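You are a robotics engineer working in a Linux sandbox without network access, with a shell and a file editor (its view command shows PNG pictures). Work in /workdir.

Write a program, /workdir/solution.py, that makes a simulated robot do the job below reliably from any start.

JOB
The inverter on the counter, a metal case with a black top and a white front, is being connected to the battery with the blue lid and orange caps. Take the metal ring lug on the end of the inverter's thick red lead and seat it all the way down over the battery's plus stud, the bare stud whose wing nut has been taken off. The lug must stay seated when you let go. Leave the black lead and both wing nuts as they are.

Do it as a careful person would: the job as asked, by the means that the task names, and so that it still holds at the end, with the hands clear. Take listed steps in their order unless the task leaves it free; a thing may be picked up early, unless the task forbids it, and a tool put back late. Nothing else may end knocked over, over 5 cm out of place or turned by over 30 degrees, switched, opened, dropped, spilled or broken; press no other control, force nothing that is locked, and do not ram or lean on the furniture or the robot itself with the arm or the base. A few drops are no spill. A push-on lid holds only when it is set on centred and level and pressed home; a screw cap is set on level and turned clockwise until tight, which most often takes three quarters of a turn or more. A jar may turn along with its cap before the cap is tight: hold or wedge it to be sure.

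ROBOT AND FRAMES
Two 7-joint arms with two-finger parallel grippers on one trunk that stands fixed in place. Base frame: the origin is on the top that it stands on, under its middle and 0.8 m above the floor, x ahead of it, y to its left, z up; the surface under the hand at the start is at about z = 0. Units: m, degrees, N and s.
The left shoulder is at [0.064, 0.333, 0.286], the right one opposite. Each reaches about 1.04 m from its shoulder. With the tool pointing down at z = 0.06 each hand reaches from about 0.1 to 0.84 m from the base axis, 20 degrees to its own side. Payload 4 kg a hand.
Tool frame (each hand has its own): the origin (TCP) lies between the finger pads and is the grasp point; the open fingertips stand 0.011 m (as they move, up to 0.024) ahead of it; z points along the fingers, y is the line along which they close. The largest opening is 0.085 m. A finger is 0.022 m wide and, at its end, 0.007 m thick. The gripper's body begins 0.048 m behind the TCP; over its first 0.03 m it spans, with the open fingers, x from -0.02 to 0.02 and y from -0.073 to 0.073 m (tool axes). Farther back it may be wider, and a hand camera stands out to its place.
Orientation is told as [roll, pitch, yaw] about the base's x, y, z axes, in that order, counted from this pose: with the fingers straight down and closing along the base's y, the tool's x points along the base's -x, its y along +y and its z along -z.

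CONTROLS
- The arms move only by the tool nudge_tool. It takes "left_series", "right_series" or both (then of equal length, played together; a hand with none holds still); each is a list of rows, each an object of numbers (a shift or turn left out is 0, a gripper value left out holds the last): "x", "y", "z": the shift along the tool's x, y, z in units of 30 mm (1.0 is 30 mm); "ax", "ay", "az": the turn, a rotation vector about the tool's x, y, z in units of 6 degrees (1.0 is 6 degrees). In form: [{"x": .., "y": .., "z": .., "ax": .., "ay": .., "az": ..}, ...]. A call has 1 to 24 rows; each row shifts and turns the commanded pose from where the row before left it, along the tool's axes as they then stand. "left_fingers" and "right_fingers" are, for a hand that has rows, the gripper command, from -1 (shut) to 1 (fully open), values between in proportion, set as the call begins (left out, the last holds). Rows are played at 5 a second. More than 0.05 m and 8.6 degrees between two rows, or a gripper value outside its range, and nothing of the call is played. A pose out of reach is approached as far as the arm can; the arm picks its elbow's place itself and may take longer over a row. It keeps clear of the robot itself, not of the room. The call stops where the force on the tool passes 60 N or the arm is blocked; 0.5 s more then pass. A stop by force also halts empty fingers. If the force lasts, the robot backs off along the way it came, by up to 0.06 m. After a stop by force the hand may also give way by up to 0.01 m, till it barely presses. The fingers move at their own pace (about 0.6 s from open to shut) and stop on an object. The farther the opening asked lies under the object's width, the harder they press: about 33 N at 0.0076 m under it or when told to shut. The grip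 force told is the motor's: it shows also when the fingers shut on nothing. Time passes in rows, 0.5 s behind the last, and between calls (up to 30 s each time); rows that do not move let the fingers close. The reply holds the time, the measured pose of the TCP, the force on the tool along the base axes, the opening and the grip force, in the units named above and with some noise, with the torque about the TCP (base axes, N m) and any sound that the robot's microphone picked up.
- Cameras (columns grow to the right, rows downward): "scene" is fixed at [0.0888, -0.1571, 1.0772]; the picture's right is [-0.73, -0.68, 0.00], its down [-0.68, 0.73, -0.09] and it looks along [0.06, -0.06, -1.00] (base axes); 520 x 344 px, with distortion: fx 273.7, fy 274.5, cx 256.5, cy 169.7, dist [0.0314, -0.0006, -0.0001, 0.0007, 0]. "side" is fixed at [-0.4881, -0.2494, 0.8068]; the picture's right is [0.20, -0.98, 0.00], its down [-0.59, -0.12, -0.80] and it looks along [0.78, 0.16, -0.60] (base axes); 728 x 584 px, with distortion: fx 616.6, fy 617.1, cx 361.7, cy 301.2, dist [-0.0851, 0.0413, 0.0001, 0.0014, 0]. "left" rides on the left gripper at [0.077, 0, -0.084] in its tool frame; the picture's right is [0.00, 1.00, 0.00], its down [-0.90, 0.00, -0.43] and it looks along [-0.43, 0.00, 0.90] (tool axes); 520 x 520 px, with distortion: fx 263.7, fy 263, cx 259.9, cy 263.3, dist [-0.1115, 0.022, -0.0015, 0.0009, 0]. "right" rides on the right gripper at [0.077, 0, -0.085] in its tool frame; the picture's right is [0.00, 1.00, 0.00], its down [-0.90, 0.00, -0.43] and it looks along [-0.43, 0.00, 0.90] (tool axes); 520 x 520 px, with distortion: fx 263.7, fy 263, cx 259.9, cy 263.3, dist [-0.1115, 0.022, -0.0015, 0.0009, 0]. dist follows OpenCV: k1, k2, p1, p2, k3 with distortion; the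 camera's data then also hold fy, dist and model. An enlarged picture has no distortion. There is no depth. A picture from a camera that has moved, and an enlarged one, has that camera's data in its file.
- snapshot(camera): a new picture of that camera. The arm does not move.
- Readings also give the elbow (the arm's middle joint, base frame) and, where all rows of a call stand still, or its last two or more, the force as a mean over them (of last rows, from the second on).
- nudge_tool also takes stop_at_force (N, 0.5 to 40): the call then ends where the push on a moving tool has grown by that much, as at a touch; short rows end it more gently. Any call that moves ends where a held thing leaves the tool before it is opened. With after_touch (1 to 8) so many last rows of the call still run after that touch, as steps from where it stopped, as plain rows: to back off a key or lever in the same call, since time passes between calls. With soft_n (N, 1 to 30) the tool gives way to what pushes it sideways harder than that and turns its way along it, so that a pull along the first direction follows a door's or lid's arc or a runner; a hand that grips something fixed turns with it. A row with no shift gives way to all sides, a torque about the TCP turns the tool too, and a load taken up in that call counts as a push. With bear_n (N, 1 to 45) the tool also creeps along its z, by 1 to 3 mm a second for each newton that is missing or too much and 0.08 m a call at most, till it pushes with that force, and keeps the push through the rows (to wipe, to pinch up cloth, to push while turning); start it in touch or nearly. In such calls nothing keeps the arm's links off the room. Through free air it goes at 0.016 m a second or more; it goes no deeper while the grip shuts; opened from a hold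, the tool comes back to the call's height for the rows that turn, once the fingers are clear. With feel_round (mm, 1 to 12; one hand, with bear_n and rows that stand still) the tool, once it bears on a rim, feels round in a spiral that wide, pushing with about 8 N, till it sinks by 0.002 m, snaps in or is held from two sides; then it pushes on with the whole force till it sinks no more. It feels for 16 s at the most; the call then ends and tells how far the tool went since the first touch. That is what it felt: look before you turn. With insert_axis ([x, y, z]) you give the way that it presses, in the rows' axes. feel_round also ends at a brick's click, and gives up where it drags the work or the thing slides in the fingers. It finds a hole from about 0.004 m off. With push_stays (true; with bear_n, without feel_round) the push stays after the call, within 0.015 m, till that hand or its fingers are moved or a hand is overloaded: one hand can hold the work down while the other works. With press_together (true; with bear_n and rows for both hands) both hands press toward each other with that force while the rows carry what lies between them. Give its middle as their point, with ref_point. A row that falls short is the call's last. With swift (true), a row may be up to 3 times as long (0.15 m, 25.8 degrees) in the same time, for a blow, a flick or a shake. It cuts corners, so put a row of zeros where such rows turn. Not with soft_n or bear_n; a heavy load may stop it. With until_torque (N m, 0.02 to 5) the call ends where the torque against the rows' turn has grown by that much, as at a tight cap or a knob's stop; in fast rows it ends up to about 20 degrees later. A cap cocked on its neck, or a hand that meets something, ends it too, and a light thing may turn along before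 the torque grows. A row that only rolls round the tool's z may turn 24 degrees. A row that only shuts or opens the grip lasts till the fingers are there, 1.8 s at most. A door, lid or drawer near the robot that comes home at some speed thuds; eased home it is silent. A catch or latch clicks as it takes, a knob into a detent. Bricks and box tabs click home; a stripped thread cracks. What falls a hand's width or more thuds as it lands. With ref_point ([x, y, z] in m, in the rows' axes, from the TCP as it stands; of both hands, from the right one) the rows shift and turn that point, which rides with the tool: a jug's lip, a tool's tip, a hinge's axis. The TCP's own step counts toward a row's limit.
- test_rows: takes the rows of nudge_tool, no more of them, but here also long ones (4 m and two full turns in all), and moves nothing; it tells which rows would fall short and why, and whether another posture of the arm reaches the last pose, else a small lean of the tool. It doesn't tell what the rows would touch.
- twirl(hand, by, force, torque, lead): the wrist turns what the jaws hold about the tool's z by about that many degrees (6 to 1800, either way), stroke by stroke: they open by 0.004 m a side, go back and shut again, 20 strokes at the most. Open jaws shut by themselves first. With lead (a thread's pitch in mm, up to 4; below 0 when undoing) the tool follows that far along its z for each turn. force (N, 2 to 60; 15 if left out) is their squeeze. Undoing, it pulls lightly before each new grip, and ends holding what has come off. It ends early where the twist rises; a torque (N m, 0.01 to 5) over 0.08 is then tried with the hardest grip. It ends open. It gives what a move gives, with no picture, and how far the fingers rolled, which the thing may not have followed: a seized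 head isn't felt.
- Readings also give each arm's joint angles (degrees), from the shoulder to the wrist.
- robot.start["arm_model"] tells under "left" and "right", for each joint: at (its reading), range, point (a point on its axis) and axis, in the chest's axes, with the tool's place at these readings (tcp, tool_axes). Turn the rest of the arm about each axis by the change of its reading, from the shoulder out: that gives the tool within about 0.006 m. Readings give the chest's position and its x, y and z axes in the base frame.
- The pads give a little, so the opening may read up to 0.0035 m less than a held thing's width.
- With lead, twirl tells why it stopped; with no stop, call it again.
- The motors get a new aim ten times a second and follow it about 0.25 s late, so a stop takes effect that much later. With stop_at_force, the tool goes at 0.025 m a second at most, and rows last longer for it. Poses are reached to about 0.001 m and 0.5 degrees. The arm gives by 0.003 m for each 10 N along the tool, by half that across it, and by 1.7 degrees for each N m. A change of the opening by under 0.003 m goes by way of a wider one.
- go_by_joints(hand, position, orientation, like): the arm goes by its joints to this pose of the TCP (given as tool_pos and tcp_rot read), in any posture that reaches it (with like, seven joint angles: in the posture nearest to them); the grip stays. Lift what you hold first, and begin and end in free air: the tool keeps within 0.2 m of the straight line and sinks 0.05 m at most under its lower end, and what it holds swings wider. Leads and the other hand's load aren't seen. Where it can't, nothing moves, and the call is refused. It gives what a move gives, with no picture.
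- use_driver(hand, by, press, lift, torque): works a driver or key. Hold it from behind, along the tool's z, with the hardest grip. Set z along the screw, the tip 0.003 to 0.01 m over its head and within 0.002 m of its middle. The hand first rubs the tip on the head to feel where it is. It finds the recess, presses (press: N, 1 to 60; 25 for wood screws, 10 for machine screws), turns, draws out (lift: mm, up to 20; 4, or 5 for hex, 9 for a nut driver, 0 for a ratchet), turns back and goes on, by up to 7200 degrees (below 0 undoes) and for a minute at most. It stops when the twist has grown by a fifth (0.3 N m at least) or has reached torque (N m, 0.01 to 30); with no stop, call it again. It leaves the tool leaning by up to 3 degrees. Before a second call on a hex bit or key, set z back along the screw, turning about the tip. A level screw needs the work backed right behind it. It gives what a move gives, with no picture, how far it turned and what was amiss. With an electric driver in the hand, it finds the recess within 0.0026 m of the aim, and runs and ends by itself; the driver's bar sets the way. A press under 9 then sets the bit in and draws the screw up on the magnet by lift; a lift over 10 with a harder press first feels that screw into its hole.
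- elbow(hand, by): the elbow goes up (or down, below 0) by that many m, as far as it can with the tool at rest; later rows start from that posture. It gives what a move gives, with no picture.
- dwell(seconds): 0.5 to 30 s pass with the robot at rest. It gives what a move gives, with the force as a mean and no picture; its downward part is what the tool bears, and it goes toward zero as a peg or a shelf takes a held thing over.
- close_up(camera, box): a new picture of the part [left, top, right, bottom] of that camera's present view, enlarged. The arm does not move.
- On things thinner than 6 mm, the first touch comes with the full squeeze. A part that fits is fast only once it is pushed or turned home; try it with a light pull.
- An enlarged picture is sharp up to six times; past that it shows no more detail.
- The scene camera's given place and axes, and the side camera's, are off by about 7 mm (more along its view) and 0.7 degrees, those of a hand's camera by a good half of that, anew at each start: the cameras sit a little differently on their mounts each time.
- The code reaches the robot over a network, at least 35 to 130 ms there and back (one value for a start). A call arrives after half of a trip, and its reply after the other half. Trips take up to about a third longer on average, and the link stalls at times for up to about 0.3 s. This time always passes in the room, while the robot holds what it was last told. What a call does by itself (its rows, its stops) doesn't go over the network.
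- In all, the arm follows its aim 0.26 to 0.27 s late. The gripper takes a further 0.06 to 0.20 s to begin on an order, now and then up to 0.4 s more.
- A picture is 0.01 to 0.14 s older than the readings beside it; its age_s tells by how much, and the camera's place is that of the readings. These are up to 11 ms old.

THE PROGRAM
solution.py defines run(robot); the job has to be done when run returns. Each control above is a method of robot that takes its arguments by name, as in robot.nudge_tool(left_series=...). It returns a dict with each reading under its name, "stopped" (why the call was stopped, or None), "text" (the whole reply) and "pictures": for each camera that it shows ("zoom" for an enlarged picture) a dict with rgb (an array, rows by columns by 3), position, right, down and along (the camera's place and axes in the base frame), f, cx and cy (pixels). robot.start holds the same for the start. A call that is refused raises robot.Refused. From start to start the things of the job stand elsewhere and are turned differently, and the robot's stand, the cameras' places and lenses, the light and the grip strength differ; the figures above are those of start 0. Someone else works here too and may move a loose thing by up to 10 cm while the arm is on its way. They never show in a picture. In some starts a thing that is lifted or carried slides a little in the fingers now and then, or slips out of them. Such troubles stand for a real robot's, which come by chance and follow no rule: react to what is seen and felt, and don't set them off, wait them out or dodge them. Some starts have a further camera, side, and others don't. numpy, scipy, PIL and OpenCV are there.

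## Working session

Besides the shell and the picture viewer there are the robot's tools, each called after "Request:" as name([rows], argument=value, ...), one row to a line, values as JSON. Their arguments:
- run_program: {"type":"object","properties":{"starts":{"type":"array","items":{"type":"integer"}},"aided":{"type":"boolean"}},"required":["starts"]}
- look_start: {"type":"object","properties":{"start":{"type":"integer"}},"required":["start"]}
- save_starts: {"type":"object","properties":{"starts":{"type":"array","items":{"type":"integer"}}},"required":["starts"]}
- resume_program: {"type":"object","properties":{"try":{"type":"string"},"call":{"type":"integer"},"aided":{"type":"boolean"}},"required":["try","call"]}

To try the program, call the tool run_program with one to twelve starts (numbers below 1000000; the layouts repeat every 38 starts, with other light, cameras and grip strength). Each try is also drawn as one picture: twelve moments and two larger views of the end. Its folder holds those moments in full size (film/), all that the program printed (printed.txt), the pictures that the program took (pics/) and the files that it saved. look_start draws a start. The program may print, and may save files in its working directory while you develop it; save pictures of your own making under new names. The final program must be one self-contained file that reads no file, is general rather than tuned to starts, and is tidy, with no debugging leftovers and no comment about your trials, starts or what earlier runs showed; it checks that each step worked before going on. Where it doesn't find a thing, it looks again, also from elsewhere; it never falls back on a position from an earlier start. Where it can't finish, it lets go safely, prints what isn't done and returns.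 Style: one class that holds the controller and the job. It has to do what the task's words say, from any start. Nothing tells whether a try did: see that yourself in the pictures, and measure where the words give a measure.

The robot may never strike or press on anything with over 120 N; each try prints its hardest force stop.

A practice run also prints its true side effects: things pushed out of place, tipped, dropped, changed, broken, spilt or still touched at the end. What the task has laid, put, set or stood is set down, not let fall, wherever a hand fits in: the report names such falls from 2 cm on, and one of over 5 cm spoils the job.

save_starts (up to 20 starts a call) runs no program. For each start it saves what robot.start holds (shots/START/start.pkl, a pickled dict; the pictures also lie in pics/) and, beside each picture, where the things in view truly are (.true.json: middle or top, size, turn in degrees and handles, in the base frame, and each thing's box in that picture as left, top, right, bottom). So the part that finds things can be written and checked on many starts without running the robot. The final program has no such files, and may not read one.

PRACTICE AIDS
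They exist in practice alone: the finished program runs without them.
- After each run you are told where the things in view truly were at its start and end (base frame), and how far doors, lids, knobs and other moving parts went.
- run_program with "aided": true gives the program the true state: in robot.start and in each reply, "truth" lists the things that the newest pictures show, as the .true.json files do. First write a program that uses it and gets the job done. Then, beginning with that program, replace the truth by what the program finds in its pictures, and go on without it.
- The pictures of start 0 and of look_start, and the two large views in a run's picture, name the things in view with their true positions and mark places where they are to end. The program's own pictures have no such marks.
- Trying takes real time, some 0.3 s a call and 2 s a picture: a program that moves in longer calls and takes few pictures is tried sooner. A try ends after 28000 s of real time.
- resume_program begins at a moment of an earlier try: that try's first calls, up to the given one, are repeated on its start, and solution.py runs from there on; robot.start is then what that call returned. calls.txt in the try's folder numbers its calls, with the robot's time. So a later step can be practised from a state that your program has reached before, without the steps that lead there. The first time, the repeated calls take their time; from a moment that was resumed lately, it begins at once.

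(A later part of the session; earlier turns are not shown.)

```bash
cd /workdir && sed -n 420,1000p dev/main.py
```

```text
            self.stud = self.spot_stud(self.look(hand, self.stud, 0.03), self.stud, 0.018, True)
            return
        sightings = []
        for twist, z, back in ((-110, 0.29, 0.02), (-110, 0.38, 0), (0, 0.29, 0.06), (0, 0.29, 0),
                               (110, 0.38, 0), (110, 0.29, 0.02)):
            pose = self.upright(hand, self.stud, z, twist)
            pose[:3] -= back * self.direction(pose[3])
            if self.strain(hand, pose[None])[0] < 1:
                self.travel(hand, pose)
                view = self.look(hand, self.stud, 0.03)
                tip = self.spot_stud(view, self.stud, 0.018)
                if tip is not None:
                    sightings.append((view.place, view.axes, (tip - view.place) @ view.axes))
        if len(sightings) < 4:
            raise Setback("the plus stud was not seen from enough sides")

        def misfit(unknown):
            turn, misses = Rotation.from_rotvec(unknown[3:6], degrees=True), []
            for place, axes, ray in sightings:
                origin, way = place + axes @ unknown[:3], axes @ turn.apply(ray)
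                misses += list((origin + way * (STUD_TOP - origin[2]) / way[2])[:2] - unknown[6:])
            return np.r_[np.array(misses) / 0.00015, unknown[:3] / 0.003, unknown[3:6] / 0.3]

        best = least_squares(misfit, np.r_[np.zeros(6), self.stud[:2]], x_scale=[0.003] * 3 + [0.3] * 3 + [0.003] * 2)
        self.note("mount", best.x, best.fun)
        if abs(best.fun[:-6]).max() > 6:
            raise Setback("the views of the plus stud disagree")
        self.mount_error[hand], self.stud = best.x[:6], np.r_[best.x[6:], STUD_TOP]

    def lug_candidates(self, view, z):
        """Poses at this height that look like the lug, the likeliest first."""
        x, y = self.grid(0.25, 0.002)
        plane = np.stack([x, y, 0 * x], -1) + [*view.place[:2], z + SLEEVE[2]]
        red = self.sample(view, view.rgb[..., 0] - view.rgb[..., 1], plane)
        ridge = cv2.morphologyEx(red, cv2.MORPH_TOPHAT, cv2.getStructuringElement(cv2.MORPH_ELLIPSE, (11, 11)))
        ridge *= self.in_sight(view, plane) & (self.lead_needed(plane) < LEAD_LENGTH + 0.06)
        sleeves = plane.reshape(-1, 3)[np.argsort(-ridge, axis=None)[:1500]]
        poses = [np.c_[sleeves - self.axes([0, 0, 0, heading, 0, 0]) @ SLEEVE, np.tile([heading, 0, 0], (len(sleeves), 1))]
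                 for heading in range(0, 360, 10)]
        scores = np.concatenate([self.lug_likeness(view, batch) for batch in poses])
        poses, found = np.vstack(poses), []
        while scores.max() > 0.15 and len(found) < 3:
            found.append((poses[scores.argmax()], scores.max()))
            scores[np.linalg.norm(poses[:, :3] - found[-1][0][:3], axis=1) < 0.025] = 0
        return found

    def fit_lug(self, views, start, spread):
        def score(poses):
            return np.mean([self.lug_likeness(view, poses) + self.ring_outline(view, poses, [0.0007])
                            for view in views], 0) / 2 - 0.02 * ((poses[:, 4:] / 15) ** 2).sum(1)

        return self.fit(score, start, spread)

    def find_lug(self):
        """Searches the counter beside the inverter, then farther off and on top of the things."""
        side = np.sign((self.battery[:2] - self.inverter[:2]) @ self.direction(self.inverter[2] + 90)[:2])
        spots = [self.point_on(self.inverter, u, side * v) for u, v in (
            (-0.16, 0.24), (0.02, 0.25), (-0.18, 0.12), (-0.14, 0.36), (0.16, 0.28))]
        spots += [self.point_on(self.battery, 0, 0), self.point_on(self.inverter, 0, side * 0.08)]
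        tried = []
        for spot in spots:
            hand = self.hover(spot, TRAVEL + 0.03)
            self.grip(hand, 0.085)
            wide = self.look(hand)
            found = [(pose, score) for z in (0.003, INVERTER_TOP + 0.003, LID_TOP + 0.008)
                     for pose, score in self.lug_candidates(wide, z) if abs(self.floor(pose[:3]) - z) < 0.03]
            self.note("candidates", found, 0)
            for pose, _ in sorted(found, key=lambda f: -f[1])[:2]:
                if all(np.linalg.norm(pose[:3] - other[:3]) > 0.02 for other in tried):
                    lug, score = self.inspect(pose)
                    self.note("lug", lug, score)
                    if score > 0.42:
                        return lug
                    tried.append(pose)
        raise Setback("the red lug was not found")

    def inspect(self, guess, hand=None):
        """Measures a likely lug in two enlarged pictures taken side by side."""
        middle = guess[:3] + self.axes(guess) @ SLEEVE / 2
        hand = self.hover(middle, max(TRAVEL, guess[2] + 0.14), hand)
        above, views = self.pose(hand), []
        for side in (-1, 1):
            self.move(hand, above + np.r_[side * 0.035 * self.direction(above[3] + 90), 0, 0, 0])
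            views.append(self.look(hand, middle, 0.07))
        lug, _ = self.fit(lambda poses: np.mean([self.lug_likeness(view, poses) for view in views], 0),
                          guess + [0, 0, 0.008, 0, 0, 0], [0.015, 0.015, 0.016, 25, 1, 1])
        return self.fit_lug(views, lug, [0.003, 0.003, 0.008, 10, 25, 25])

    # ---------------------------------------------------------------- planning

    def obstacles(self):
        """Upright blocks with rounded corners: place and heading, half sizes, rounding and top."""
        def block(thing, u, v, *rest):
            return (np.r_[self.point_on(thing, u, v)[:2], thing[2]], *rest)

        return [block(self.inverter, -0.004, 0, (0.14, 0.157), 0, INVERTER_TOP + 0.003),
                block(self.inverter, 0.165, -0.08, (0.03, 0.04), 0, 0.115),
                block(self.battery, 0, 0, (0.136, 0.086), 0, LID_TOP),
                block(self.battery, 0.04, 0, (0.055, 0.042), 0.0165, CAP_TOP),
                block(self.battery, *MINUS, (0, 0), 0.02, 0.24),
                (np.zeros(3), (0, 0), 0.06, 0.11), (np.zeros(3), (0, 0), 0.02, 1)] + [
                    (shoulder * [1, 1, 0], (0, 0), 0.048, 0.34) for shoulder in SHOULDER.values()]

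    def floor(self, place):
        """The height of what a thing at this place lies on."""
        return max([top for top, gap in self.gaps(place) if gap < 0.003], default=0)

    def gaps(self, points):
        for thing, half, rounding, top in self.obstacles():
            local = (points - self.point_on(thing, 0, 0)) @ self.axes([0, 0, 0, thing[2], 0, 0])
            yield top, np.linalg.norm(np.maximum(abs(local[..., :2]) - half, 0), axis=-1) - rounding

    def clearance(self, poses):
        """How far the hand keeps from the room at each pose; its fingertips may rest on a top."""
        balls = self.placed(poses, HAND_BALLS[:, :3] @ FINGERS_DOWN)
        lift = np.where(HAND_BALLS[:, 2] > 0, 0.02, 0)
        gaps = [np.hypot(np.maximum(gap, 0), np.maximum(balls[..., 2] + lift - top, 0))
                for top, gap in self.gaps(balls)]
        return (np.min(gaps, 0) - HAND_BALLS[:, 3]).min(1)

    def strain(self, hand, poses):
        """How near each pose is to the ends of the arm's and the wrist's range; 1 is at an end."""
        wrist = self.wrist(poses)
        stretch, twist = np.linalg.norm(wrist - SHOULDER[hand], axis=1), poses[:, 3] - self.azimuth(hand, wrist)
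        return np.max([0 * twist, (0.3 - stretch) / 0.05, (stretch - 0.68) / 0.05, (abs(twist) - 130) / 68], 0)

    def lead_needed(self, places):
        return np.linalg.norm(places - self.point_on(self.inverter, *LEAD_EXIT), axis=-1)

    def relative(self, pose, lug):
        """The lug's pose as seen from a hand's."""
        return self.as_pose((lug[:3] - pose[:3]) @ self.axes(pose), self.axes(pose).T @ self.axes(lug), 0)

    def holding_pose(self, lug, hold, near):
        """The hand's pose that puts the held lug at the pose `lug`; `hold` is the lug in the hand."""
        axes = self.axes(lug) @ self.axes(hold).T
        return self.as_pose(lug[:3] - axes @ hold[:3], axes, near)

    def route(self, grasp, hold, heading, turn):
        """Poses from the grasp up, over to where the lead is slack, and on to just short of the stud."""
        exit_point = self.point_on(self.inverter, *LEAD_EXIT)
        way = (self.stud - exit_point) * [1, 1, 0]
        short = self.holding_pose(np.r_[self.stud + [0, 0, 0.012] - 0.05 * self.direction(heading + turn),
                                        heading + turn, 0, 0], hold, grasp[3] + turn)
        slack = short + [0, 0, 0.016, 0, 0, 0]
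        slack[:3] -= way * max(0, 1 - 0.33 / np.linalg.norm(way))
        free, top = grasp + [0, 0, 0.03, 0, 0, 0], np.r_[grasp[:2], slack[2], grasp[3:]]
        for _ in range(8):
            if self.lead_needed(top[:3] - [0, 0, 0.02]) > LEAD_LENGTH - 0.075:
                top[:2] += 0.1 * (slack - top)[:2]
        return np.array([grasp, free, top, slack, short])

    def grasps(self, lug, hands):
        """Ways to pick the lug up and bring it to the stud, the easiest first."""
        sleeve = lug[:3] + self.axes(lug) @ SLEEVE
        exit_point = self.point_on(self.inverter, *LEAD_EXIT)
        run = self.bearing(self.stud - exit_point)
        wound = self.wrap(lug[3] - self.bearing(sleeve - exit_point)) + self.wrap(self.bearing(sleeve - exit_point) - run)
        spare = LEAD_LENGTH - self.lead_needed(self.stud - [0, 0, 0.015])
        bends = [bend for bend in (0, -15, 15, -30, 30, -45, 45, -60, 60) if abs(bend) < 16 + 750 * max(spare, 0)]
        natural = np.clip(wound / 4, min(bends) / 2, max(bends) / 2)
        shapes = []
        for flip, skew, pitch, roll in itertools.product(
                (0, 180), (0, -15, 15, -30, 30, -45, 45), (0, -10, 10, -20, 20, -30, 30), (0, -6, 6, -12, 12)):
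            grasp = np.r_[0, 0, 0, lug[3] + skew + flip, pitch, roll]
            tips = self.axes(grasp)
            sink = FINGERTIP - (SLEEVE_RADIUS - 0.011 * abs(tips[2, 0]) - 0.012 * abs(tips[2, 1])) / tips[2, 2]
            middle = np.array([np.clip(0.00025 * pitch, -0.006, 0.006), 0, 0])
            middle[2] = -sink - middle[0] * tips[2, 0] / tips[2, 2]
            grasp[:3] = sleeve - tips @ middle
            cost = (skew / 25) ** 2 + (pitch / 17) ** 2 + (roll / 5) ** 2 + flip / 180 * (2 + max(pitch, 0) / 6)
            shapes.append((cost, grasp, lug[3] + skew, skew))
        room = self.clearance(np.array([shape[1] for shape in shapes]))
        plans = []
        for (cost, grasp, heading, skew), gap in sorted(zip(shapes, room), key=lambda s: s[0][0]):
            if gap < 0.004 or (len(plans) > 30 and cost > sorted(plan.cost for plan in plans)[30]):
                continue
            held = np.r_[sleeve, heading, 0, 0]
            held[:3] -= self.axes(held) @ SLEEVE
            hold = self.relative(grasp, held)
            for hand, way in itertools.product(hands, (0, -360)):
                start = grasp.copy()
                centred = self.azimuth(hand, self.wrist(grasp))
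                start[3] = centred + (grasp[3] - centred) % 360 + way
                if self.strain(hand, start[None])[0] > 1:
                    continue
                options = []
                for bend, loop in itertools.product(bends, (0, -360, 360)):
                    turn = bend + loop - wound - skew
                    if abs(turn) < 270:
                        route = self.route(start, hold, heading, turn)
                        poses = np.vstack([np.linspace(a, b, 6) for a, b in zip(route, route[1:])])
                        strain = self.strain(hand, poses).max()
                        if strain < 1:
                            options.append((cost + ((bend - natural) / 40) ** 2 + abs(loop) / 150 + strain ** 2, turn, poses))
                if options:
                    total, turn, poses = min(options, key=lambda option: option[0])
                    gap = self.clearance(poses).min()
                    if gap > 0.004:
                        plans.append(SimpleNamespace(cost=total + 4 * self.ramp(gap, 0.022, 0.004) ** 2, hand=hand, gap=gap,
                                                     grasp=start, hold=hold, heading=heading, turn=turn, skew=skew))
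        return sorted(plans, key=lambda plan: plan.cost)

    def can_follow(self, hand, poses):
        """Asks the robot whether the hand could pass through these poses."""
        poses, rows = [self.pose(hand), *poses], []
        for start, goal in zip(poses, poses[1:]):
            parts = np.linspace(start, goal, int(abs(goal - start)[3] / 60) + 2)
            for a, b in zip(parts, parts[1:]):
                back = self.tool_axes(a).T
                turn = Rotation.from_matrix(back @ self.tool_axes(b)).as_rotvec(degrees=True) / 6
                rows.append(dict(zip(("x", "y", "z", "ax", "ay", "az"), [*(back @ (b - a)[:3] / 0.03).tolist(), *turn.tolist()])))
        reply = self.call("test_rows", **{hand + "_series": rows})
        if reply.get(hand + " hand would fall short"): self.note("test", reply["text"], 0)
        return not reply.get(hand + " hand would fall short")

    # ---------------------------------------------------------------- the job

    def plan_grasp(self, lug):
        """Chooses a hand, measures the lug with that hand's camera and picks a grasp that the arm can follow."""
        for hand in dict.fromkeys(plan.hand for plan in self.grasps(lug, SHOULDER)):
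            self.calibrate(hand)
            lug, score = self.inspect(lug, hand)
            self.note("lug", lug, score)
            if score < 0.4:
                raise Setback("the lug is no longer where it was")
            self.make_room(hand, [lug, self.stud, (lug[:3] + self.stud) / 2])
            for plan in self.grasps(lug, [hand])[:20]:
                route = self.route(plan.grasp, plan.hold, plan.heading, plan.turn)
                if self.can_follow(hand, [route[2], route[1], *route]):
                    self.note("plan", vars(plan), 0)
                    return plan, lug
        raise Setback("there is no room to grasp the lug")

    def pick_up(self, plan, lug):
        """Grasps the lug by its sleeve, moving up towards the ring where the lead is in the way."""
        hand = plan.hand
        self.travel(hand, self.route(plan.grasp, plan.hold, plan.heading, plan.turn)[2])
        self.grip(hand, 0.022 + 0.025 * np.tan(np.radians(abs(plan.skew))))
        self.move(hand, plan.grasp + [0, 0, 0.06, 0, 0, 0], stop_at_force=12)
        view = self.look(hand, lug[:3] + self.axes(lug) @ SLEEVE / 2, 0.045)
        seen, _ = self.fit(lambda poses: self.lug_likeness(view, poses), lug, [0.012, 0.012, 0.0002, 15, 1, 1])
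        seen, score = self.fit_lug([view], seen, [0.003, 0.003, 0.0005, 8, 8, 15])
        self.note("close lug", seen, score)
        if score < 0.35:
            raise Setback("the lug is no longer where it was")
        sleeve = seen[:3] + self.axes(seen) @ SLEEVE
        plan.grasp[:2] += (sleeve - lug[:3] - self.axes(lug) @ SLEEVE)[:2]
        for ahead in (0, 0.006, 0.011):
            grasp = plan.grasp + np.r_[ahead * self.direction(seen[3]), 0, 0, 0]
            self.move(hand, grasp + [0, 0, 0.05, 0, 0, 0], within=0.001)
            self.sink(hand, grasp + [0, 0, 0.008, 0, 0, 0], 3, 0.014)
            if self.pose(hand)[2] < grasp[2] + 0.011 and self.feel(hand, grasp - [0, 0, 0.007, 0, 0, 0], 4):
                self.play(hand, self.rows(self.pose(hand), self.shifted(hand, [0, 0, 0.0005]), 1))
            self.note("landed", [ahead, self.pose(hand) - grasp], 0)
            if self.pose(hand)[2] < grasp[2] + 0.005:
                break
        else:
            raise Setback("the fingers do not get down beside the lug's sleeve")
        self.grip(hand, 0)
        self.note("grasped", [self.pose(hand), self.state[hand + "_finger_gap"], self.state[hand + "_finger_force"]], 0)
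        if not self.holding(hand):
            raise Setback("the fingers did not close on the lug's sleeve")
        plan.grasp = self.pose(hand)
        self.trail = [plan.grasp]
        across = self.axes(plan.grasp)[:, 1]
        held = np.r_[sleeve - across * ((sleeve - plan.grasp[:3]) @ across), plan.heading, seen[4], 0]
        held[:3] -= self.axes(held) @ SLEEVE
        plan.hold = self.relative(plan.grasp, held)

    def carry(self, plan):
        for pose in self.route(plan.grasp, plan.hold, plan.heading, plan.turn)[1:]:
            self.move(plan.hand, pose, step=0.005, stop_at_force=14)
            self.trail.append(pose)
            self.note("carry", [self.pose(plan.hand), self.state[plan.hand + "_ft_force"]], 0)
            if not self.holding(plan.hand):
                raise Setback("the lug slipped out of the fingers")

    def held_lug(self, hand, hold, top=None):
        """Measures how the lug has slid and turned in the hand; `top` is the ring's height where touch told it."""
        pose = self.pose(hand)
        guess = self.as_pose(pose[:3] + self.axes(pose) @ hold[:3], self.axes(pose) @ self.axes(hold), 0)
        view = self.look(hand, guess[:3], 0.03)
        width = 0.012 if hold[0] < 0 else 1

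        def moved(changes):
            poses = guess + changes
            poses[:, :3] = guess[:3] + self.axes(guess) @ SLEEVE + np.einsum(
                "nij,nj->ni", self.axes(poses), changes[:, :3] - SLEEVE)
            return poses

        def score(changes, probes):
            poses = moved(changes)
            doubt = np.log1p((changes / [0.004, 0.002, 0.002, 4, 12, 12]) ** 2).sum(1)
            if top is not None:
                doubt = doubt / 3 + ((poses[:, 2] - top) / 0.0004) ** 2
            return self.ring_outline(view, poses, probes, width) - 0.015 * doubt

        for spread in ([0.005, 0.002, 0.003, 1, 10, 20], [0.012, 0.003, 0.006, 1, 40, 45]):
            change, _ = self.fit(lambda changes: score(changes, (0.0006, 0.0015)), np.zeros(6), spread)
            change, best = self.fit(lambda changes: score(changes, (0.00015, 0.0004)), change,
                                    [0.003, 0.002, 0.003, 1, 6, 10])
            self.note("held", moved(change[None])[0], np.r_[best, change[:3] * 1000, change[3:]])
            if best > 0.42:
                return self.relative(pose, moved(change[None])[0])
        raise Setback("the ring is not seen in the hand")

    def hooked(self, hand, heading):
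        """Tells by a light pull to the side whether the stud is in the ring."""
        pose = self.pose(hand)
        met = self.feel(hand, self.shifted(hand, 0.006 * self.direction(heading + 90)), 4, 0.001)
        self.note("hooked", [met, self.pose(hand) - pose], 0)
        self.play(hand, self.rows(self.pose(hand), pose, 0.002))
        return met

    def thread(self, plan):
        """Lowers the ring over the stud, pushes it down on the post and lets go."""
        hand, heading = plan.hand, plan.heading + plan.turn

        def ring_at(height, aside=0):
            place = np.r_[self.stud[:2], height + RING_THICKNESS] + aside
            return self.holding_pose(np.r_[place, heading, 0, 0], plan.hold, self.pose(hand)[3])

        plan.hold = self.held_lug(hand, plan.hold)
        self.move(hand, ring_at(STUD_TOP + 0.012, -0.05 * self.direction(heading)), step=0.005, stop_at_force=14)
        stud = self.spot_stud(self.look(hand, self.stud, 0.025), self.stud, 0.012, True)
        if np.linalg.norm(stud - self.stud) > 0.0015:
            self.stud = stud
        self.trail.append(ring_at(STUD_TOP + 0.012))
        self.move(hand, self.trail[-1], step=0.005, within=0.0015, stop_at_force=14)
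        self.note("over", [self.pose(hand) - self.trail[-1], self.state[hand + "_ft_force"]], 0)
        plan.hold = self.held_lug(hand, plan.hold)
        for aside in [0, 0, 0] + [0.0012 * self.direction(heading + angle) for angle in (0, 180, 90, 270)]:
            self.move(hand, ring_at(STUD_TOP + 0.008, aside), step=0.004, within=0.0015)
            met = self.sink(hand, ring_at(STUD_TOP - 0.011, aside), 3.5)
            depth = ring_at(STUD_TOP)[2] - self.pose(hand)[2]
            self.note("down", [met, self.pose(hand) - ring_at(STUD_TOP, aside), self.state[hand + "_ft_force"]], 0)
            if depth > 0.005 and self.hooked(hand, heading):
                break
            if met and depth < 0.005:
                plan.hold = self.held_lug(hand, plan.hold, STUD_TOP + RING_THICKNESS)
            self.move(hand, self.shifted(hand, [0, 0, max(depth, 0) + 0.006]), step=0.004)
            if not (met and depth < 0.005):
                plan.hold = self.held_lug(hand, plan.hold)
        else:
            raise Setback("the ring did not go over the stud")
        self.sink(hand, ring_at(POST_TOP - 0.005, aside), 8, 0.003)
        self.note("seated", [self.pose(hand) - ring_at(POST_TOP), self.state[hand + "_ft_force"], self.snapped], 0)
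        self.threaded = True
        self.grip(hand, 0.016)
        self.grip(hand, 0.035)
        self.play(hand, self.rows(self.pose(hand), self.shifted(hand, [0, 0, 0.04]), 0.004))

    def lug_on_stud(self, hand):
        """The pose of a lug whose ring is on the stud, seen from two sides, or None."""
        self.grip(hand, 0.06)
        views = []
        for twist in (-45, 45):
            self.travel(hand, self.upright(hand, self.stud, TRAVEL - 0.01, twist))
            views.append(self.look(hand, self.stud - [0, 0, 0.012], 0.055))
        middle = np.r_[self.stud[:2], POST_TOP + 0.009, 0, 0, 0]
        lug, _ = self.fit(lambda poses: np.mean([self.lug_likeness(view, poses) for view in views], 0),
                          middle, [0.001, 0.001, 0.007, 180, 30, 1])
        lug, score = self.fit_lug(views, np.r_[middle[:3], lug[3], 0, 0], [0.002, 0.002, 0.008, 12, 35, 35])
        self.note("on stud", lug, score)
        return lug if score > 0.34 else None

    def press_home(self, hand, heading):
        """Presses the ring down with a fingertip on either side of the stud; tells whether it lay under them."""
        above = self.upright(hand, self.stud, STUD_TOP + FINGERTIP + 0.015, 0)
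        above[3] += (heading - above[3] + 90) % 180 - 90
        self.travel(hand, above)
        self.grip(hand, 0.0115)
        self.sink(hand, above - [0, 0, 0.021, 0, 0, 0], 8, 0.004)
        self.feel(hand, np.r_[above[:2], POST_TOP + FINGERTIP - 0.004, above[3:]], 20, 0.001)
        height = self.pose(hand)[2] - FINGERTIP - POST_TOP
        self.note("pressed", [height, self.pose(hand) - above, self.state[hand + "_ft_force"], self.snapped], 0)
        self.play(hand, self.rows(self.pose(hand), self.shifted(hand, [0, 0, 0.001]), 0.001))
        self.grip(hand, 0.028)
        self.play(hand, self.rows(self.pose(hand), above, 0.006))
        return height > RING_THICKNESS / 2

    def seat(self, hand):
        """Presses the ring home, on its high side, till it stays flat on the post with the hand away."""
        misses = 0
        for turn in (0, 0, 45, -45, 90, None):
            lug = self.lug_on_stud(hand)
            if misses > (lug is not None):
                self.threaded = False
                raise Setback("the ring came off the stud")
            normal = np.array([1, 0, 0]) if lug is None else self.axes(lug)[:, 2]
            flat = lug is not None and lug[2] + RING_RADIUS * np.hypot(*normal[:2]) < POST_TOP + 0.0065
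            if self.snapped and flat:
                return
            if turn is not None:
                misses = 0 if self.press_home(hand, self.bearing(normal) + 90 + turn) else misses + 1
        raise Setback("the ring does not stay down on the post")

    def slide(self, slant):
        """The battery's poses under a push at the stud's corner, slanted from its length by this angle."""
        path = [self.battery]
        lever = -CORNER[1] * np.cos(np.radians(slant)) - CORNER[0] * np.sin(np.radians(slant))
        while self.lead_lacking(path[-1]) > 0:
            pose = path[-1] + 0.001 * np.r_[self.direction(path[-1][2] - slant)[:2], np.degrees(lever / 0.0125)]
            moved = pose - self.battery_home
            if np.linalg.norm(moved[:2]) > MAX_SHIFT or abs(self.wrap(moved[2])) > MAX_TURN \
                    or self.lead_lacking(pose) > self.lead_lacking(path[-1]):
                break
            path.append(pose)
        return path

    def lead_lacking(self, battery):
        return self.lead_needed(self.point_on(battery, *PLUS, POST_TOP)) - LEAD_LENGTH

    def bring_battery_closer(self):
        """Where the lead is too short for the stud, eases the battery a little towards the inverter."""
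        for _ in range(5):
            slant = min((0, 10, 20, 30), key=lambda slant: max(self.lead_lacking(self.slide(slant)[-1]), 0.008) + slant / 5000)
            path = self.slide(slant)
            self.note("lacking", [self.lead_lacking(self.battery), self.lead_lacking(path[-1]), slant, len(path), self.battery - self.battery_home], 0)
            if len(path) < 5:
                return
            path = path[:max(12, int(0.65 * len(path)))]
            starts = [(hand, self.upright(hand, self.point_on(self.battery, CORNER[0] - 0.03, CORNER[1]), LID_TOP + 0.002, 0))
                      for hand in SHOULDER]
            for _, pose in starts:
                pose[3] += (self.battery[2] - pose[3] + 90) % 180 - 90
            hand, start = min(starts, key=lambda start: self.strain(start[0], start[1][None])[0])
            self.make_room(hand, [start, self.battery])
            self.travel(hand, start + [0, 0, 0.08, 0, 0, 0])
            self.grip(hand, 0)
            self.move(hand, start, stop_at_force=8)
            if not self.feel(hand, self.shifted(hand, 0.035 * self.direction(self.battery[2])), 4):
                raise Setback("the battery is no longer where it was")
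            touch = self.pose(hand)
            way = self.point_on(path[-1], *CORNER) - self.point_on(path[0], *CORNER)
            for _ in range(12):
                left = way - (self.pose(hand) - touch)[:3]
                self.note("  push", [left, self.state[hand + "_ft_force"]], 0)
                if left @ way < 0.002 * np.linalg.norm(way) or np.linalg.norm(self.state[hand + "_ft_force"]) > 45:
                    break
                goal = self.shifted(hand, left * min(1, 0.02 / np.linalg.norm(left)))
                if self.play(hand, self.rows(self.pose(hand), goal, 0.002)):
                    break
            self.play(hand, self.rows(self.pose(hand), self.shifted(hand, -0.03 * self.direction(path[-1][2])), 0.01))
            self.find_battery()

    def note(self, *what):
        pass

    def let_go(self):
        """Sets a held lug down where it was picked up, and raises the hands out of the work."""
        for hand in SHOULDER:
            if self.trail and self.holding(hand):
                for pose in self.trail[:0:-1]:
                    self.play(hand, self.rows(self.pose(hand), pose, 0.012))
                self.feel(hand, self.trail[0], 5)
            if self.state[hand + "_finger_force"] > 5:
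                self.grip(hand, max(0.022, self.state[hand + "_finger_gap"] + 0.008))
            if self.pose(hand)[2] < TRAVEL - 0.02:
                self.play(hand, self.rows(self.pose(hand), np.r_[self.pose(hand)[:2], TRAVEL, self.pose(hand)[3:]], 0.02))
        self.trail = []

    def attempt(self):
        if not self.threaded:
            self.find_battery()
            if self.inverter is None:
                self.battery_home = self.battery
                self.inverter = self.locate("inverter", self.inverter_pattern, 0.26, INVERTER_TOP)
            self.bring_battery_closer()
            plan, lug = self.plan_grasp(self.find_lug())
            self.hand = plan.hand
            self.pick_up(plan, lug)
            self.carry(plan)
            self.thread(plan)
        self.seat(self.hand)

    def run(self):
        for _ in range(3):
            try:
                self.attempt()
                print("Done: the red lug is seated on the plus stud.")
                return
            except (Setback, self.robot.Refused) as setback:
                reason = setback
                self.note("SETBACK", str(setback), 0)
                self.let_go()
        print(f"Not done: the red lug is not seated on the plus stud, as {reason}.")


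def run(robot):
    LugJob(robot).run()
```

```bash
cd /workdir && cat dev/wrap.py dev/res.py dev/mk.sh dev/sm.sh dev/lg.sh; cat dev/an.py; cat dev/pv.py; cat dev/off.py; ls runs | tail -20
```

```text
# ---- development wrapper
import traceback, time, pickle
np.set_printoptions(precision=4, suppress=True, linewidth=220)
class Spy:
    def __init__(s, robot):
        s._r = robot; s.start = robot.start; s.Refused = robot.Refused; s.truth = {}; s.n = 0; s.take(robot.start)
    def take(s, o):
        t = o.get('truth')
        if t:
            for x in (t['things'] if isinstance(t, dict) else t): s.truth[x['name']] = x
    def __getattr__(s, k):
        f = getattr(s._r, k)
        def g(**a):
            o = f(**a); s.n += 1; s.take(o)
            for x in o['text'].split('\n'):
                if x.startswith('heard'): print(f'[{s.n}]', x, file=Dev.log)
            if o.get('stopped') and 'as was asked' not in o['stopped']: print(f'[{s.n}] stopped', o['stopped'][:150], file=Dev.log)
            return o
        return g
class Dev(LugJob):
    log = None
    def note(s, name, what, score):
        t = s.robot.truth; extra = ''
        l, b = t.get("shut inverter's red lug"), t.get('blue test battery')
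        if name == 'battery' and b: extra = f"err {(what[:2]-b['centre'][:2])*1000} {s.wrap(what[2]-b['yaw']):.1f}"
        if name == 'stud' and b: extra = f"err {(what[:2]-s.point_on([*b['centre'][:2],b['yaw']],*PLUS)[:2])*1000}"
        if name == 'plan': what = f"{what['hand']} cost {what['cost']:.1f} gap {what['gap']:.3f} grasp {what['grasp']} flip {what['hold'][0] < 0} skew {what['skew']} turn {what['turn']:.0f}"
        if name in ('lug', 'close lug', 'held', 'on stud') and l:
            c = what[:3] + s.axes(what) @ [-0.0185, 0, 0.0022]
            extra = f"err {np.round((c-l['centre'])*1000,1)} {s.wrap(what[3]-l['yaw']):.1f} tilt {l['tilt']}"
        if name == 'candidates': what = ' '.join(f"{p[:4]}{sc:.2f}" for p, sc in what)
        if name == 'test': what = what.replace('\n', ' ')[:400]
        if isinstance(what, list): what = ' '.join(str(np.round(w, 4) if isinstance(w, (np.ndarray, float)) else w)[:90] for w in what)
        print(f"[{s.robot.n} {s.state['clock']}] {name}: {what} | {np.round(score, 2)} {extra}", file=s.log, flush=True)
    def look(s, hand, target=None, radius=None):
        v = super().look(hand, target, radius)
        import inspect as I
        d = dict(vars(v)); d['rgb'] = np.uint8(d['rgb'])
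        s.views.append(dict(n=s.robot.n, who=I.stack()[1].function, hand=hand, view=d, target=target, pose=s.pose(hand), truth=dict(s.robot.truth),
                            inverter=s.inverter, battery=s.battery, stud=s.stud, joints=s.state[hand+'_joint angles']))
        return v
def run(robot):
    Dev.log = open('log.txt', 'w')
    job = Dev(Spy(robot)); job.views = []
    try:
        job.run()
        l = job.robot.truth.get("shut inverter's red lug")
        job.note('END', f"snapped {job.snapped} {l and (l['centre'], l['yaw'], l['tilt'])}", 0)
    except Exception:
        traceback.print_exc(file=Dev.log); print(traceback.format_exc()[-200:])
    finally:
        pickle.dump(job.views, open('views.pkl', 'wb')); Dev.log.close()


def resume(robot, start, heading, hand):
    spy = Spy(robot); first = pickle.load(open(f'/workdir/shots/{start}/start.pkl', 'rb'))
    spy.start = first
    job = Dev(spy); job.views = []; job.state = robot.start; job.heading[hand] = heading
    Dev.log = open('log.txt', 'w')
    return job
def tell(job, hand, what):
    job.robot.snapshot(camera=hand)
    l = job.robot.truth.get("shut inverter's red lug")
    heard = [x for x in job.state['text'].split('\n') if 'heard' in x or 'snap' in x]
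    print(what, job.pose(hand), job.state[hand + '_ft_force'], job.state[hand + '_finger_gap'], job.state['stopped'], heard, l and (l['centre'], l['yaw'], l['tilt']))
#!/bin/sh
cd /workdir && cat dev/main.py dev/wrap.py > solution.py && python3 -c "import ast;ast.parse(open('solution.py').read())"
#!/bin/bash
# sm.sh run : key lines only
for d in /workdir/runs/$1*; do echo "== $(basename $d) $(tail -1 $d/printed.txt | cut -c1-100)"; grep -E "${2:-SETBACK|END|heard|stopped|Error|plan:|pressed|down:|on stud}" $d/log.txt | sed -e 's/np.float64//g; s/array//g; s/  */ /g; s/\[ /[/g; s/ | 0 $//' | cut -c1-${3:-170}; done
#!/bin/bash
# lg.sh run [pattern to drop]
for d in /workdir/runs/$1*; do echo "== $d"; grep -v -E "${2:-XXXX}" $d/log.txt | sed -e 's/np.float64//g; s/array//g; s/  */ /g; s/\[ /[/g; s/ | 0 $//' | cut -c1-${3:-230}; done
"""an.py run : one or two lines per try"""
import sys,glob,re
for d in sorted(glob.glob(f'/workdir/runs/{sys.argv[1]}*'),key=lambda d:int(d.split('start')[1])):
    out=[]
    for l in open(d+'/log.txt'):
        l=re.sub(r' +',' ',l.strip()).replace('[ ','['); n=l[1:].split()[0].rstrip(']') if l else ''
        m=re.search(r'plan: (\w)\w+ cost (\S+) gap (\S+) grasp \[(.*?)\] flip (\w)\w+ skew (\S+) turn (\S+)',l)
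        if m: g=m[4].split(); out.append(f"PLAN {m[1]} c{m[2]} {'F' if m[5]=='T' else 'N'} sk{m[6]} p{float(g[4]):.0f} r{float(g[5]):.0f} t{m[7]}")
        elif 'SETBACK' in l: out.append(f"{n}:SETBACK "+l.split('SETBACK: ')[1][:70].replace(' | 0',''))
        elif 'END' in l: out.append(f"{n}:END "+l.split('END: ')[1].replace(' | 0',''))
        elif 'heard' in l: out.append(l.split('heard: ')[1])
        elif '] stopped' in l: out.append(f"{n}:stop "+l.split('): ')[-1][:40])
        elif ' held:' in l:
            m=re.search(r'\| \[(\S+) .*err \[(.*?)\] \S+ tilt (\d+)',l)
            if m: out.append(f"h{m[1]}/e{max(abs(float(x)) for x in m[2].split()):.1f}/t{m[3]}")
        elif 'grasped:' in l: out.append('g'+'/'.join(l.split('] ')[-1].split()[:2]))
        elif 'landed:' in l: out.append('L%s/%.0f'%(l.split('landed: ')[1].split()[0],1000*float(l.split('[')[2].split()[2])))
        elif 'down:' in l: out.append('d%.0f'%(1000*float(l.split('[')[2].split()[2])))
        elif 'hooked: False' in l: out.append('unhooked')
        elif 'pressed:' in l: out.append('P%.1f'%(1000*float(l.split('pressed: ')[1].split()[0])))
        elif 'on stud' in l: out.append('o'+l.split('| ')[1].split()[0])
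        elif re.search(r'\] (close )?lug:',l):
            m=re.search(r'\| (\S+) err \[(.*?)\]',l)
            if m: out.append(f"l{m[1]}/e{max(abs(float(x)) for x in m[2].split()):.0f}")
        elif 'Error' in l or 'File' in l: out.append(l[:120])
        elif 'test:' in l and (not out or out[-1]!='x'): out.append('x')
    print(d.split('/')[-1],' '.join(out))
"""pv.py out cols size run:n,n,n ...  montage of the program's own views"""
import sys; sys.path.insert(0,'/workdir/dev')
from off import *
out,cols,size=sys.argv[1],int(sys.argv[2]),int(sys.argv[3]); ims=[]
for a in sys.argv[4:]:
    run,ns=a.split(':'); vs=views(run+'/..' if 0 else run) if 0 else None
    vs=pickle.load(open(f'/workdir/runs/{run}/views.pkl','rb'))
    for n in ns.split(','):
        for v in vs:
            if (n.isdigit() and v['n']==int(n)) or v['who']==n:
                im=cv2.resize(np.ascontiguousarray(v['view']['rgb'][...,::-1]),(size,size),interpolation=cv2.INTER_AREA)
                cv2.putText(im,f"{run} {v['n']} {v['who']}",(3,14),0,0.45,(0,255,255),1); ims.append(im)
while len(ims)%cols: ims.append(np.zeros_like(ims[0]))
cv2.imwrite(out,np.vstack([np.hstack(ims[i:i+cols]) for i in range(0,len(ims),cols)]))
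import sys,pickle,glob,time,numpy as np,cv2,importlib.util
from types import SimpleNamespace as NS
sys.path.insert(0,'/workdir/dev')
import main as M
np.set_printoptions(precision=4, suppress=True, linewidth=220)
def job(s=0):
    r=NS(start=pickle.load(open(f'/workdir/shots/{s}/start.pkl','rb')))
    j=M.LugJob(r); return j
def views(run):
    out=pickle.load(open((glob.glob(f"/workdir/runs/{run}/views.pkl") or glob.glob(f"/workdir/runs/{run}*/views.pkl"))[0],'rb'))
    for v in out:
        v['view']=NS(**v['view']); v['view'].rgb=np.float32(v['view'].rgb)
    return out
import json
def truth(s):
    out={}
    for f in glob.glob(f'/workdir/shots/{s}/**/*.true.json',recursive=True):
        t=json.load(open(f)); t=t['things'] if isinstance(t,dict) else t
        for x in t: out[x['name']]=x
    return out
def setup(s):
    j=job(s); t=truth(s); b=t['blue test battery']; l=t.get("shut inverter's red lug")
    j.battery=j.battery_home=np.r_[b['centre'][:2],b['yaw']]; j.stud=j.point_on(j.battery,*M.PLUS,M.STUD_TOP)
    j.inverter=np.array([0.22,0.011,90.]) if s in (6,8,10,18) else np.array([0.311,0.6 if s in (26,27) else 0.18,0.])
    lug=None if l is None else np.r_[np.array(l['centre'])+0.0185*j.direction(l['yaw'])-[0,0,0.0022],l['yaw'],0,0]
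    return j,lug,l
018_start6
018_start7
019_start2
020_start5
021_start0
021_start2
021_start4
021_start5
021_start7
022_start2
023_start10
023_start12
023_start13
023_start16
023_start17
023_start20
023_start24
023_start29
023_start30
023_start8
```

```bash
cd /workdir && python3 dev/an.py 023 | cut -c1-1800
```

```text
023_start8 l0.77/e4 l0.78/e4 PLAN r c0.3 N sk0 p-10 r0 t-80 l0.85/e4 L0/-3 g0.0103/20.4 53:stop the held thing left the tool; the comman 53:SETBACK the right hand was stopped: stopped in row 16 (right hand): the held t l0.78/e0 l0.78/e2 PLAN r c0.4 N sk15 p0 r0 t-94 l0.86/e2 L0/-0 g0.0109/20.7 90:stop the held thing left the tool; the comman 90:SETBACK the right hand was stopped: stopped in row 7 (right hand): the held th l0.78/e2 l0.78/e1 PLAN r c0.4 N sk15 p0 r0 t-97 l0.86/e2 L0/-0 g0.0105/20.6 128:SETBACK the right hand was stopped: stopped in row 22 (right hand): the force  132:END snapped False ([0.479, -0.152, 0.006], 70.0, 1)
023_start10 l0.78/e10 l0.78/e1 PLAN r c1.5 N sk0 p20 r0 t-23 l0.78/e1 L0/-0 g0.0103/43.1 h0.7/e0.7/t3 h0.68/e0.9/t0 d-11 snap o0.56 98:END snapped True ([0.575, -0.023, 0.221], -24.0, 0)
023_start12 l0.79/e3 l0.55/e5 PLAN l c3.7 N sk30 p0 r0 t53 l0.84/e2 L0/-5 g0.0103/38.2 63:SETBACK the left hand was stopped: stopped in row 21 (left hand): the force on l0.86/e4 l0.43/e2 PLAN l c0.8 N sk15 p0 r0 t68 l0.83/e4 L0/-0 g0.0105/38.8 h0.77/e0.6/t3 h0.81/e0.3/t0 d-11 snap pop o0.43 snap P3.0 pop o0.43 snap P3.3 pop o0.44 snap P3.1 pop o0.45 snap P3.4 pop o0.55 snap P3.3 pop thud o0.25 235:SETBACK the ring does not stay down on the post o0.25 P0.2 o0.25 259:SETBACK the ring came off the stud 259:END snapped False ([0.152, -0.132, 0.006], 114.0, 2)
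023_start13 l0.85/e3 l0.77/e0 PLAN l c2.4 N sk0 p-20 r0 t84 l0.82/e1 L0/0 g0.0111/35.6 h0.82/e1.2/t1 h0.75/e1.2/t11 d-10 o0.49 snap P3.3 o0.58 115:END snapped True ([0.289, -0.19, 0.221], -175.0, 0)
023_start16 l0.44/e4 l0.38/e5 45:SETBACK the lug is no longer where it was l0.44/e1 l0.39/e12 68:SETBACK the lug is no longer where it was l0.43/e1 l0.39/e6 91:SETBACK the lug is no longer where it was 91:END snapped False ([0.373, -0.09, 0.007], -160.0, 4)
023_start17 l0.85/e4 l0.75/e1 PLAN l c3.0 N sk30 p20 r0 t-13 l0.82/e1 L0/0 g0.0106/42.1 h0.83/e0.2/t1 h0.85/e0.8/t1 d-11 snap o0.59 96:END snapped True ([0.285, -0.181, 0.221], -144.0, 1)
023_start20 l0.8/e5 l0.8/e1 PLAN r c3.4 N sk-30 p0 r0 t160 l0.76/e1 L0/3 g0.0109/43.2 h0.28/e3.5/t32 h0.56/e0.9/t32 h0.09/e7.7/t44 h0.23/e9.2/t44 76:SETBACK the ring is not seen in the hand l0.78/e2 l0.53/e1 PLAN l c1.5 N sk15 p-10 r0 t99 l0.77/e1 L0/-4 g0.0105/43.0 h0.79/e2.8/t3 h0.74/e2.8/t12 d-11 o0.5 snap P3.3 pop o0.57 snap P3.2 pop o0.58 snap P3.2 pop thud o0.26 P0.2 o0.27 246:SETBACK the ring came off the stud l0.74/e1 l0.74/e1 PLAN r c1.1 N sk0 p0 r0 t111 l0.69/e0 L0/-2 g0.0106/42.9 287:SETBACK the right hand was stopped: stopped in row 9 (right hand): the force o 291:END snapped False ([0.105, -0.067, 0.008], 90.0, 24)
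023_start24 l0.55/e5 l0.46/e3 PLAN l c2.1 N sk0 p0 r0 t-57 l0.59/e4 L0/-5 g0.0104/35.5 64:SETBACK the left hand was stopped: stopped in row 15 (left hand): the force on l0.7/e12 l0.74/e16 PLAN l c4.6 N sk15 p-30 r0 t14 l0.76/e16 L0/-6 g0.0077/36.1 thud 106:SETBACK the left hand was stopped: stopped in row 14 (left hand): the force on l0.31/e23 l0.3/e15 l0.23/e86 l0.46/e5 l0.24/e7 163:SETBACK the lug is no longer where it was 163:END snapped False ([0.344, -0.109, 0.015], -85.0, 21)
023_start29 l0.84/e6 l0.45/e5 PLAN l c0.4 N sk0 p0 r0 t52 l0.84/e3 L0/-5 g0.0104/24.8 h0.8/e0.2/t6 h0.86/e0.4/t1 d-11 snap o0.57 95:END snapped True ([0.285, -0.181, 0.221], -144.0, 0)
023_start30 l0.82/e0 l0.82/e0 PLAN r c0.7 N sk15 p0 r0 t83 l0.82/e2 L0/-3 g0.0101/40.0 h0.77/e0.8/t10 h0.83/e0.2/t4 d-12 snap pop o0.51 P4.2 o0.57 P3.5 o0.57 P4.3 o0.56 P3.6 o0.57 P4.4 o0.57 189:SETBACK the ring does not stay down on the post o0.57 P3.7 thud o0.22 P0.1 o0.22 232:SETBACK the ring came off the stud l0.74/e2 l0.64/e1 PLAN l c8.6 N sk0 p20 r6 t175 l0.78/e1 L0/-2 g0.0107/40.6 h0.74/e1.1/t9 h0.74/e1.2/t4 d-12 snap pop o0.42 snap P3.2 pop o0.42 snap P3.0 pop o0.53 snap P3.3 pop o0.44 snap P3.0 pop o0.54 snap P3.2 pop thud o0.25 410:SETBACK the ring does not stay down on the post 410:END snapped False ([0.16, -0.127, 0.007], 106.0, 14)
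```

```bash
cd /workdir && sh dev/lg.sh 023_start12 "stud:|mount|candidates" 200 2>&1 | head -70; python3 dev/pv.py /tmp/m.png 4 380 023_start12:lug_on_stud
```

```text
== /workdir/runs/023_start12
[8 13.2] battery: [0.3215 -0.29 270. ] | 0.59 err [1.5 -0. ] 0.0
[14 18.0] inverter: [0.3115 0.174 0. ] | 0.75 
[14 18.0] lacking: -0.0694 -0.0694 0 1 [0. 0. 0.]
[23 36.7] lug: [0.129 -0.1172 0.0047 118.6082 5.2609 -7.521 ] | 0.79 err [0.4 0.6 2.6] 0.6 tilt 2
[44 90.4] lug: [0.1294 -0.1173 0.0061 117.3419 8.9981 2.6322] | 0.55 err [0.8 0.8 5.2] -0.7 tilt 2
[45 90.4] plan: left cost 3.7 gap 0.009 grasp [0.1441 -0.1455 0.0317 -212.6581 0. 0. ] flip False skew 30 turn 53
[50 121.0] close lug: [0.1287 -0.1169 0.0054 117.8658 0.0231 11.2074] | 0.84 err [0.7 0.9 1.6] -0.1 tilt 2
[59 141.6] landed: 0 [-0.0004 0.0006 -0.0053 -0.1419 0.1 0.6 ]
[60 143.4] grasped: [0.1438 -0.1451 0.0269 -213. 0.2 0.6 ] 0.0103 38.2
[61 145.7] carry: [0.1443 -0.1454 0.0555 -212.9 0.1 0.7 ] [-0.4, -1.0, 0.1]
[63 155.6] SETBACK: the left hand was stopped: stopped in row 21 (left hand): the force on the tool changed by as much as was asked; the commanded pose now lies on the row's line, as far along as the 
[71 177.0] battery: [0.3215 -0.29 270. ] | 0.69 err [1.5 -0. ] 0.0
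[71 177.0] lacking: -0.0694 -0.0694 0 1 [0. 0. 0.]
[79 192.5] lug: [0.1149 -0.1034 0.0084 116.7026 -2.044 8.506 ] | 0.86 err [-0.5 0.2 3.9] -1.3 tilt 4
[90 220.6] lug: [0.1148 -0.1018 0.0007 117.3136 6.6739 5.7282] | 0.43 err [-0.7 2.2 -0.9] -0.7 tilt 4
[91 220.6] plan: left cost 0.8 gap 0.018 grasp [0.1297 -0.1302 0.025 -227.6864 0. 0. ] flip False skew 15 turn 68
[95 247.2] close lug: [0.1157 -0.1035 0.001 117.6973 -2.3106 7.486 ] | 0.83 err [0.6 0.2 -3.6] -0.3 tilt 4
[103 266.3] landed: 0 [0.0002 -0.0009 -0.0002 0.0864 0.3 -0. ]
[104 268.1] grasped: [0.1312 -0.1333 0.0249 -227.7 0.3 0.1 ] 0.0105 38.8
[105 270.3] carry: [0.1312 -0.1327 0.0542 -227.7 0.3 0.1 ] [0.2, -0.2, -0.1]
[108 283.0] carry: [0.2544 -0.1488 0.2876 -227.7 0.3 0.1 ] [-1.1, -0.4, 0.3]
[109 287.7] carry: [0.3484 -0.1639 0.2874 -160.4 2.4 0.3 ] [0.0, -0.2, 0.2]
[110 289.3] carry: [0.3472 -0.1637 0.2714 -160. 2.8 0. ] [-0.8, -0.7, 1.0]
[111 289.3] held: [0.316 -0.1745 0.2474 -160.6591 2.7447 -0.1595] | [0.77 0.63 -0.17 2.78 -0.68 2.56 -0.06] err [0.3 0.6 -0.6] -0.7 tilt 3
[115 301.0] over: [-0.0001 -0.0003 0.001 0.1356 -0.0537 -0.0279] [0.4, -0.5, -0.6]
[116 301.0] held: [0.27 -0.1922 0.2509 -159.4715 -0.6445 0.524 ] | [0.81 0.24 -0.22 0.53 0.39 -0.59 0.55] err [0.3 0.3 -0.2] -0.5 tilt 0
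[126 318.3] down: False [-0.0012 -0.0002 -0.0106 -0.2716 0.253 0.321 ] [-0.4, -0.9, 0.4]
[127 319.9] hooked: True [0.0014 -0.001 0.0001 -0.3 -0.1 -0.2 ]
[132] heard: snap
[133 327.8] seated: [0. 0.0002 -0.0005 0.0284 -0.247 0.021 ] [0.2, 1.5, 12.2] True
[134] heard: pop
[152] heard: snap
[152 365.9] pressed: 0.003 [0.0002 -0.0006 -0.0295 -0.0103 0.2 0.5 ] [0.1, 3.8, 12.3] True
[154] heard: pop
[171] heard: snap
[171 401.7] pressed: 0.0033 [-0.0007 -0.0015 -0.0292 -0.1132 -0.2 -0.2 ] [-2.3, 0.3, 9.8] True
[173] heard: pop
[190] heard: snap
[190 440.6] pressed: 0.0031 [0.0002 -0.0013 -0.0294 0.1249 0.1 -0.1 ] [-2.4, 1.8, 11.7] True
[192] heard: pop
[208] heard: snap
[208 476.2] pressed: 0.0034 [-0.0001 -0.0005 -0.0291 0.1767 0.1 -0.3 ] [-0.8, 2.8, 10.1] True
[210] heard: pop
[226] heard: snap
[226 512.3] pressed: 0.0033 [0.0005 -0.0007 -0.0292 -0.4595 -0.4 0. ] [-0.7, 2.7, 10.6] True
[228] heard: pop
[231] heard: thud
[235 525.9] SETBACK: the ring does not stay down on the post
[250 563.5] pressed: 0.0002 [-0.0008 -0. -0.0323 0. 0. -0.1 ] [-1.5, 3.9, 8.2] False
[259 576.2] SETBACK: the ring came off the stud
[259 576.2] END: snapped False ([0.152, -0.132, 0.006], 114.0, 2)
```

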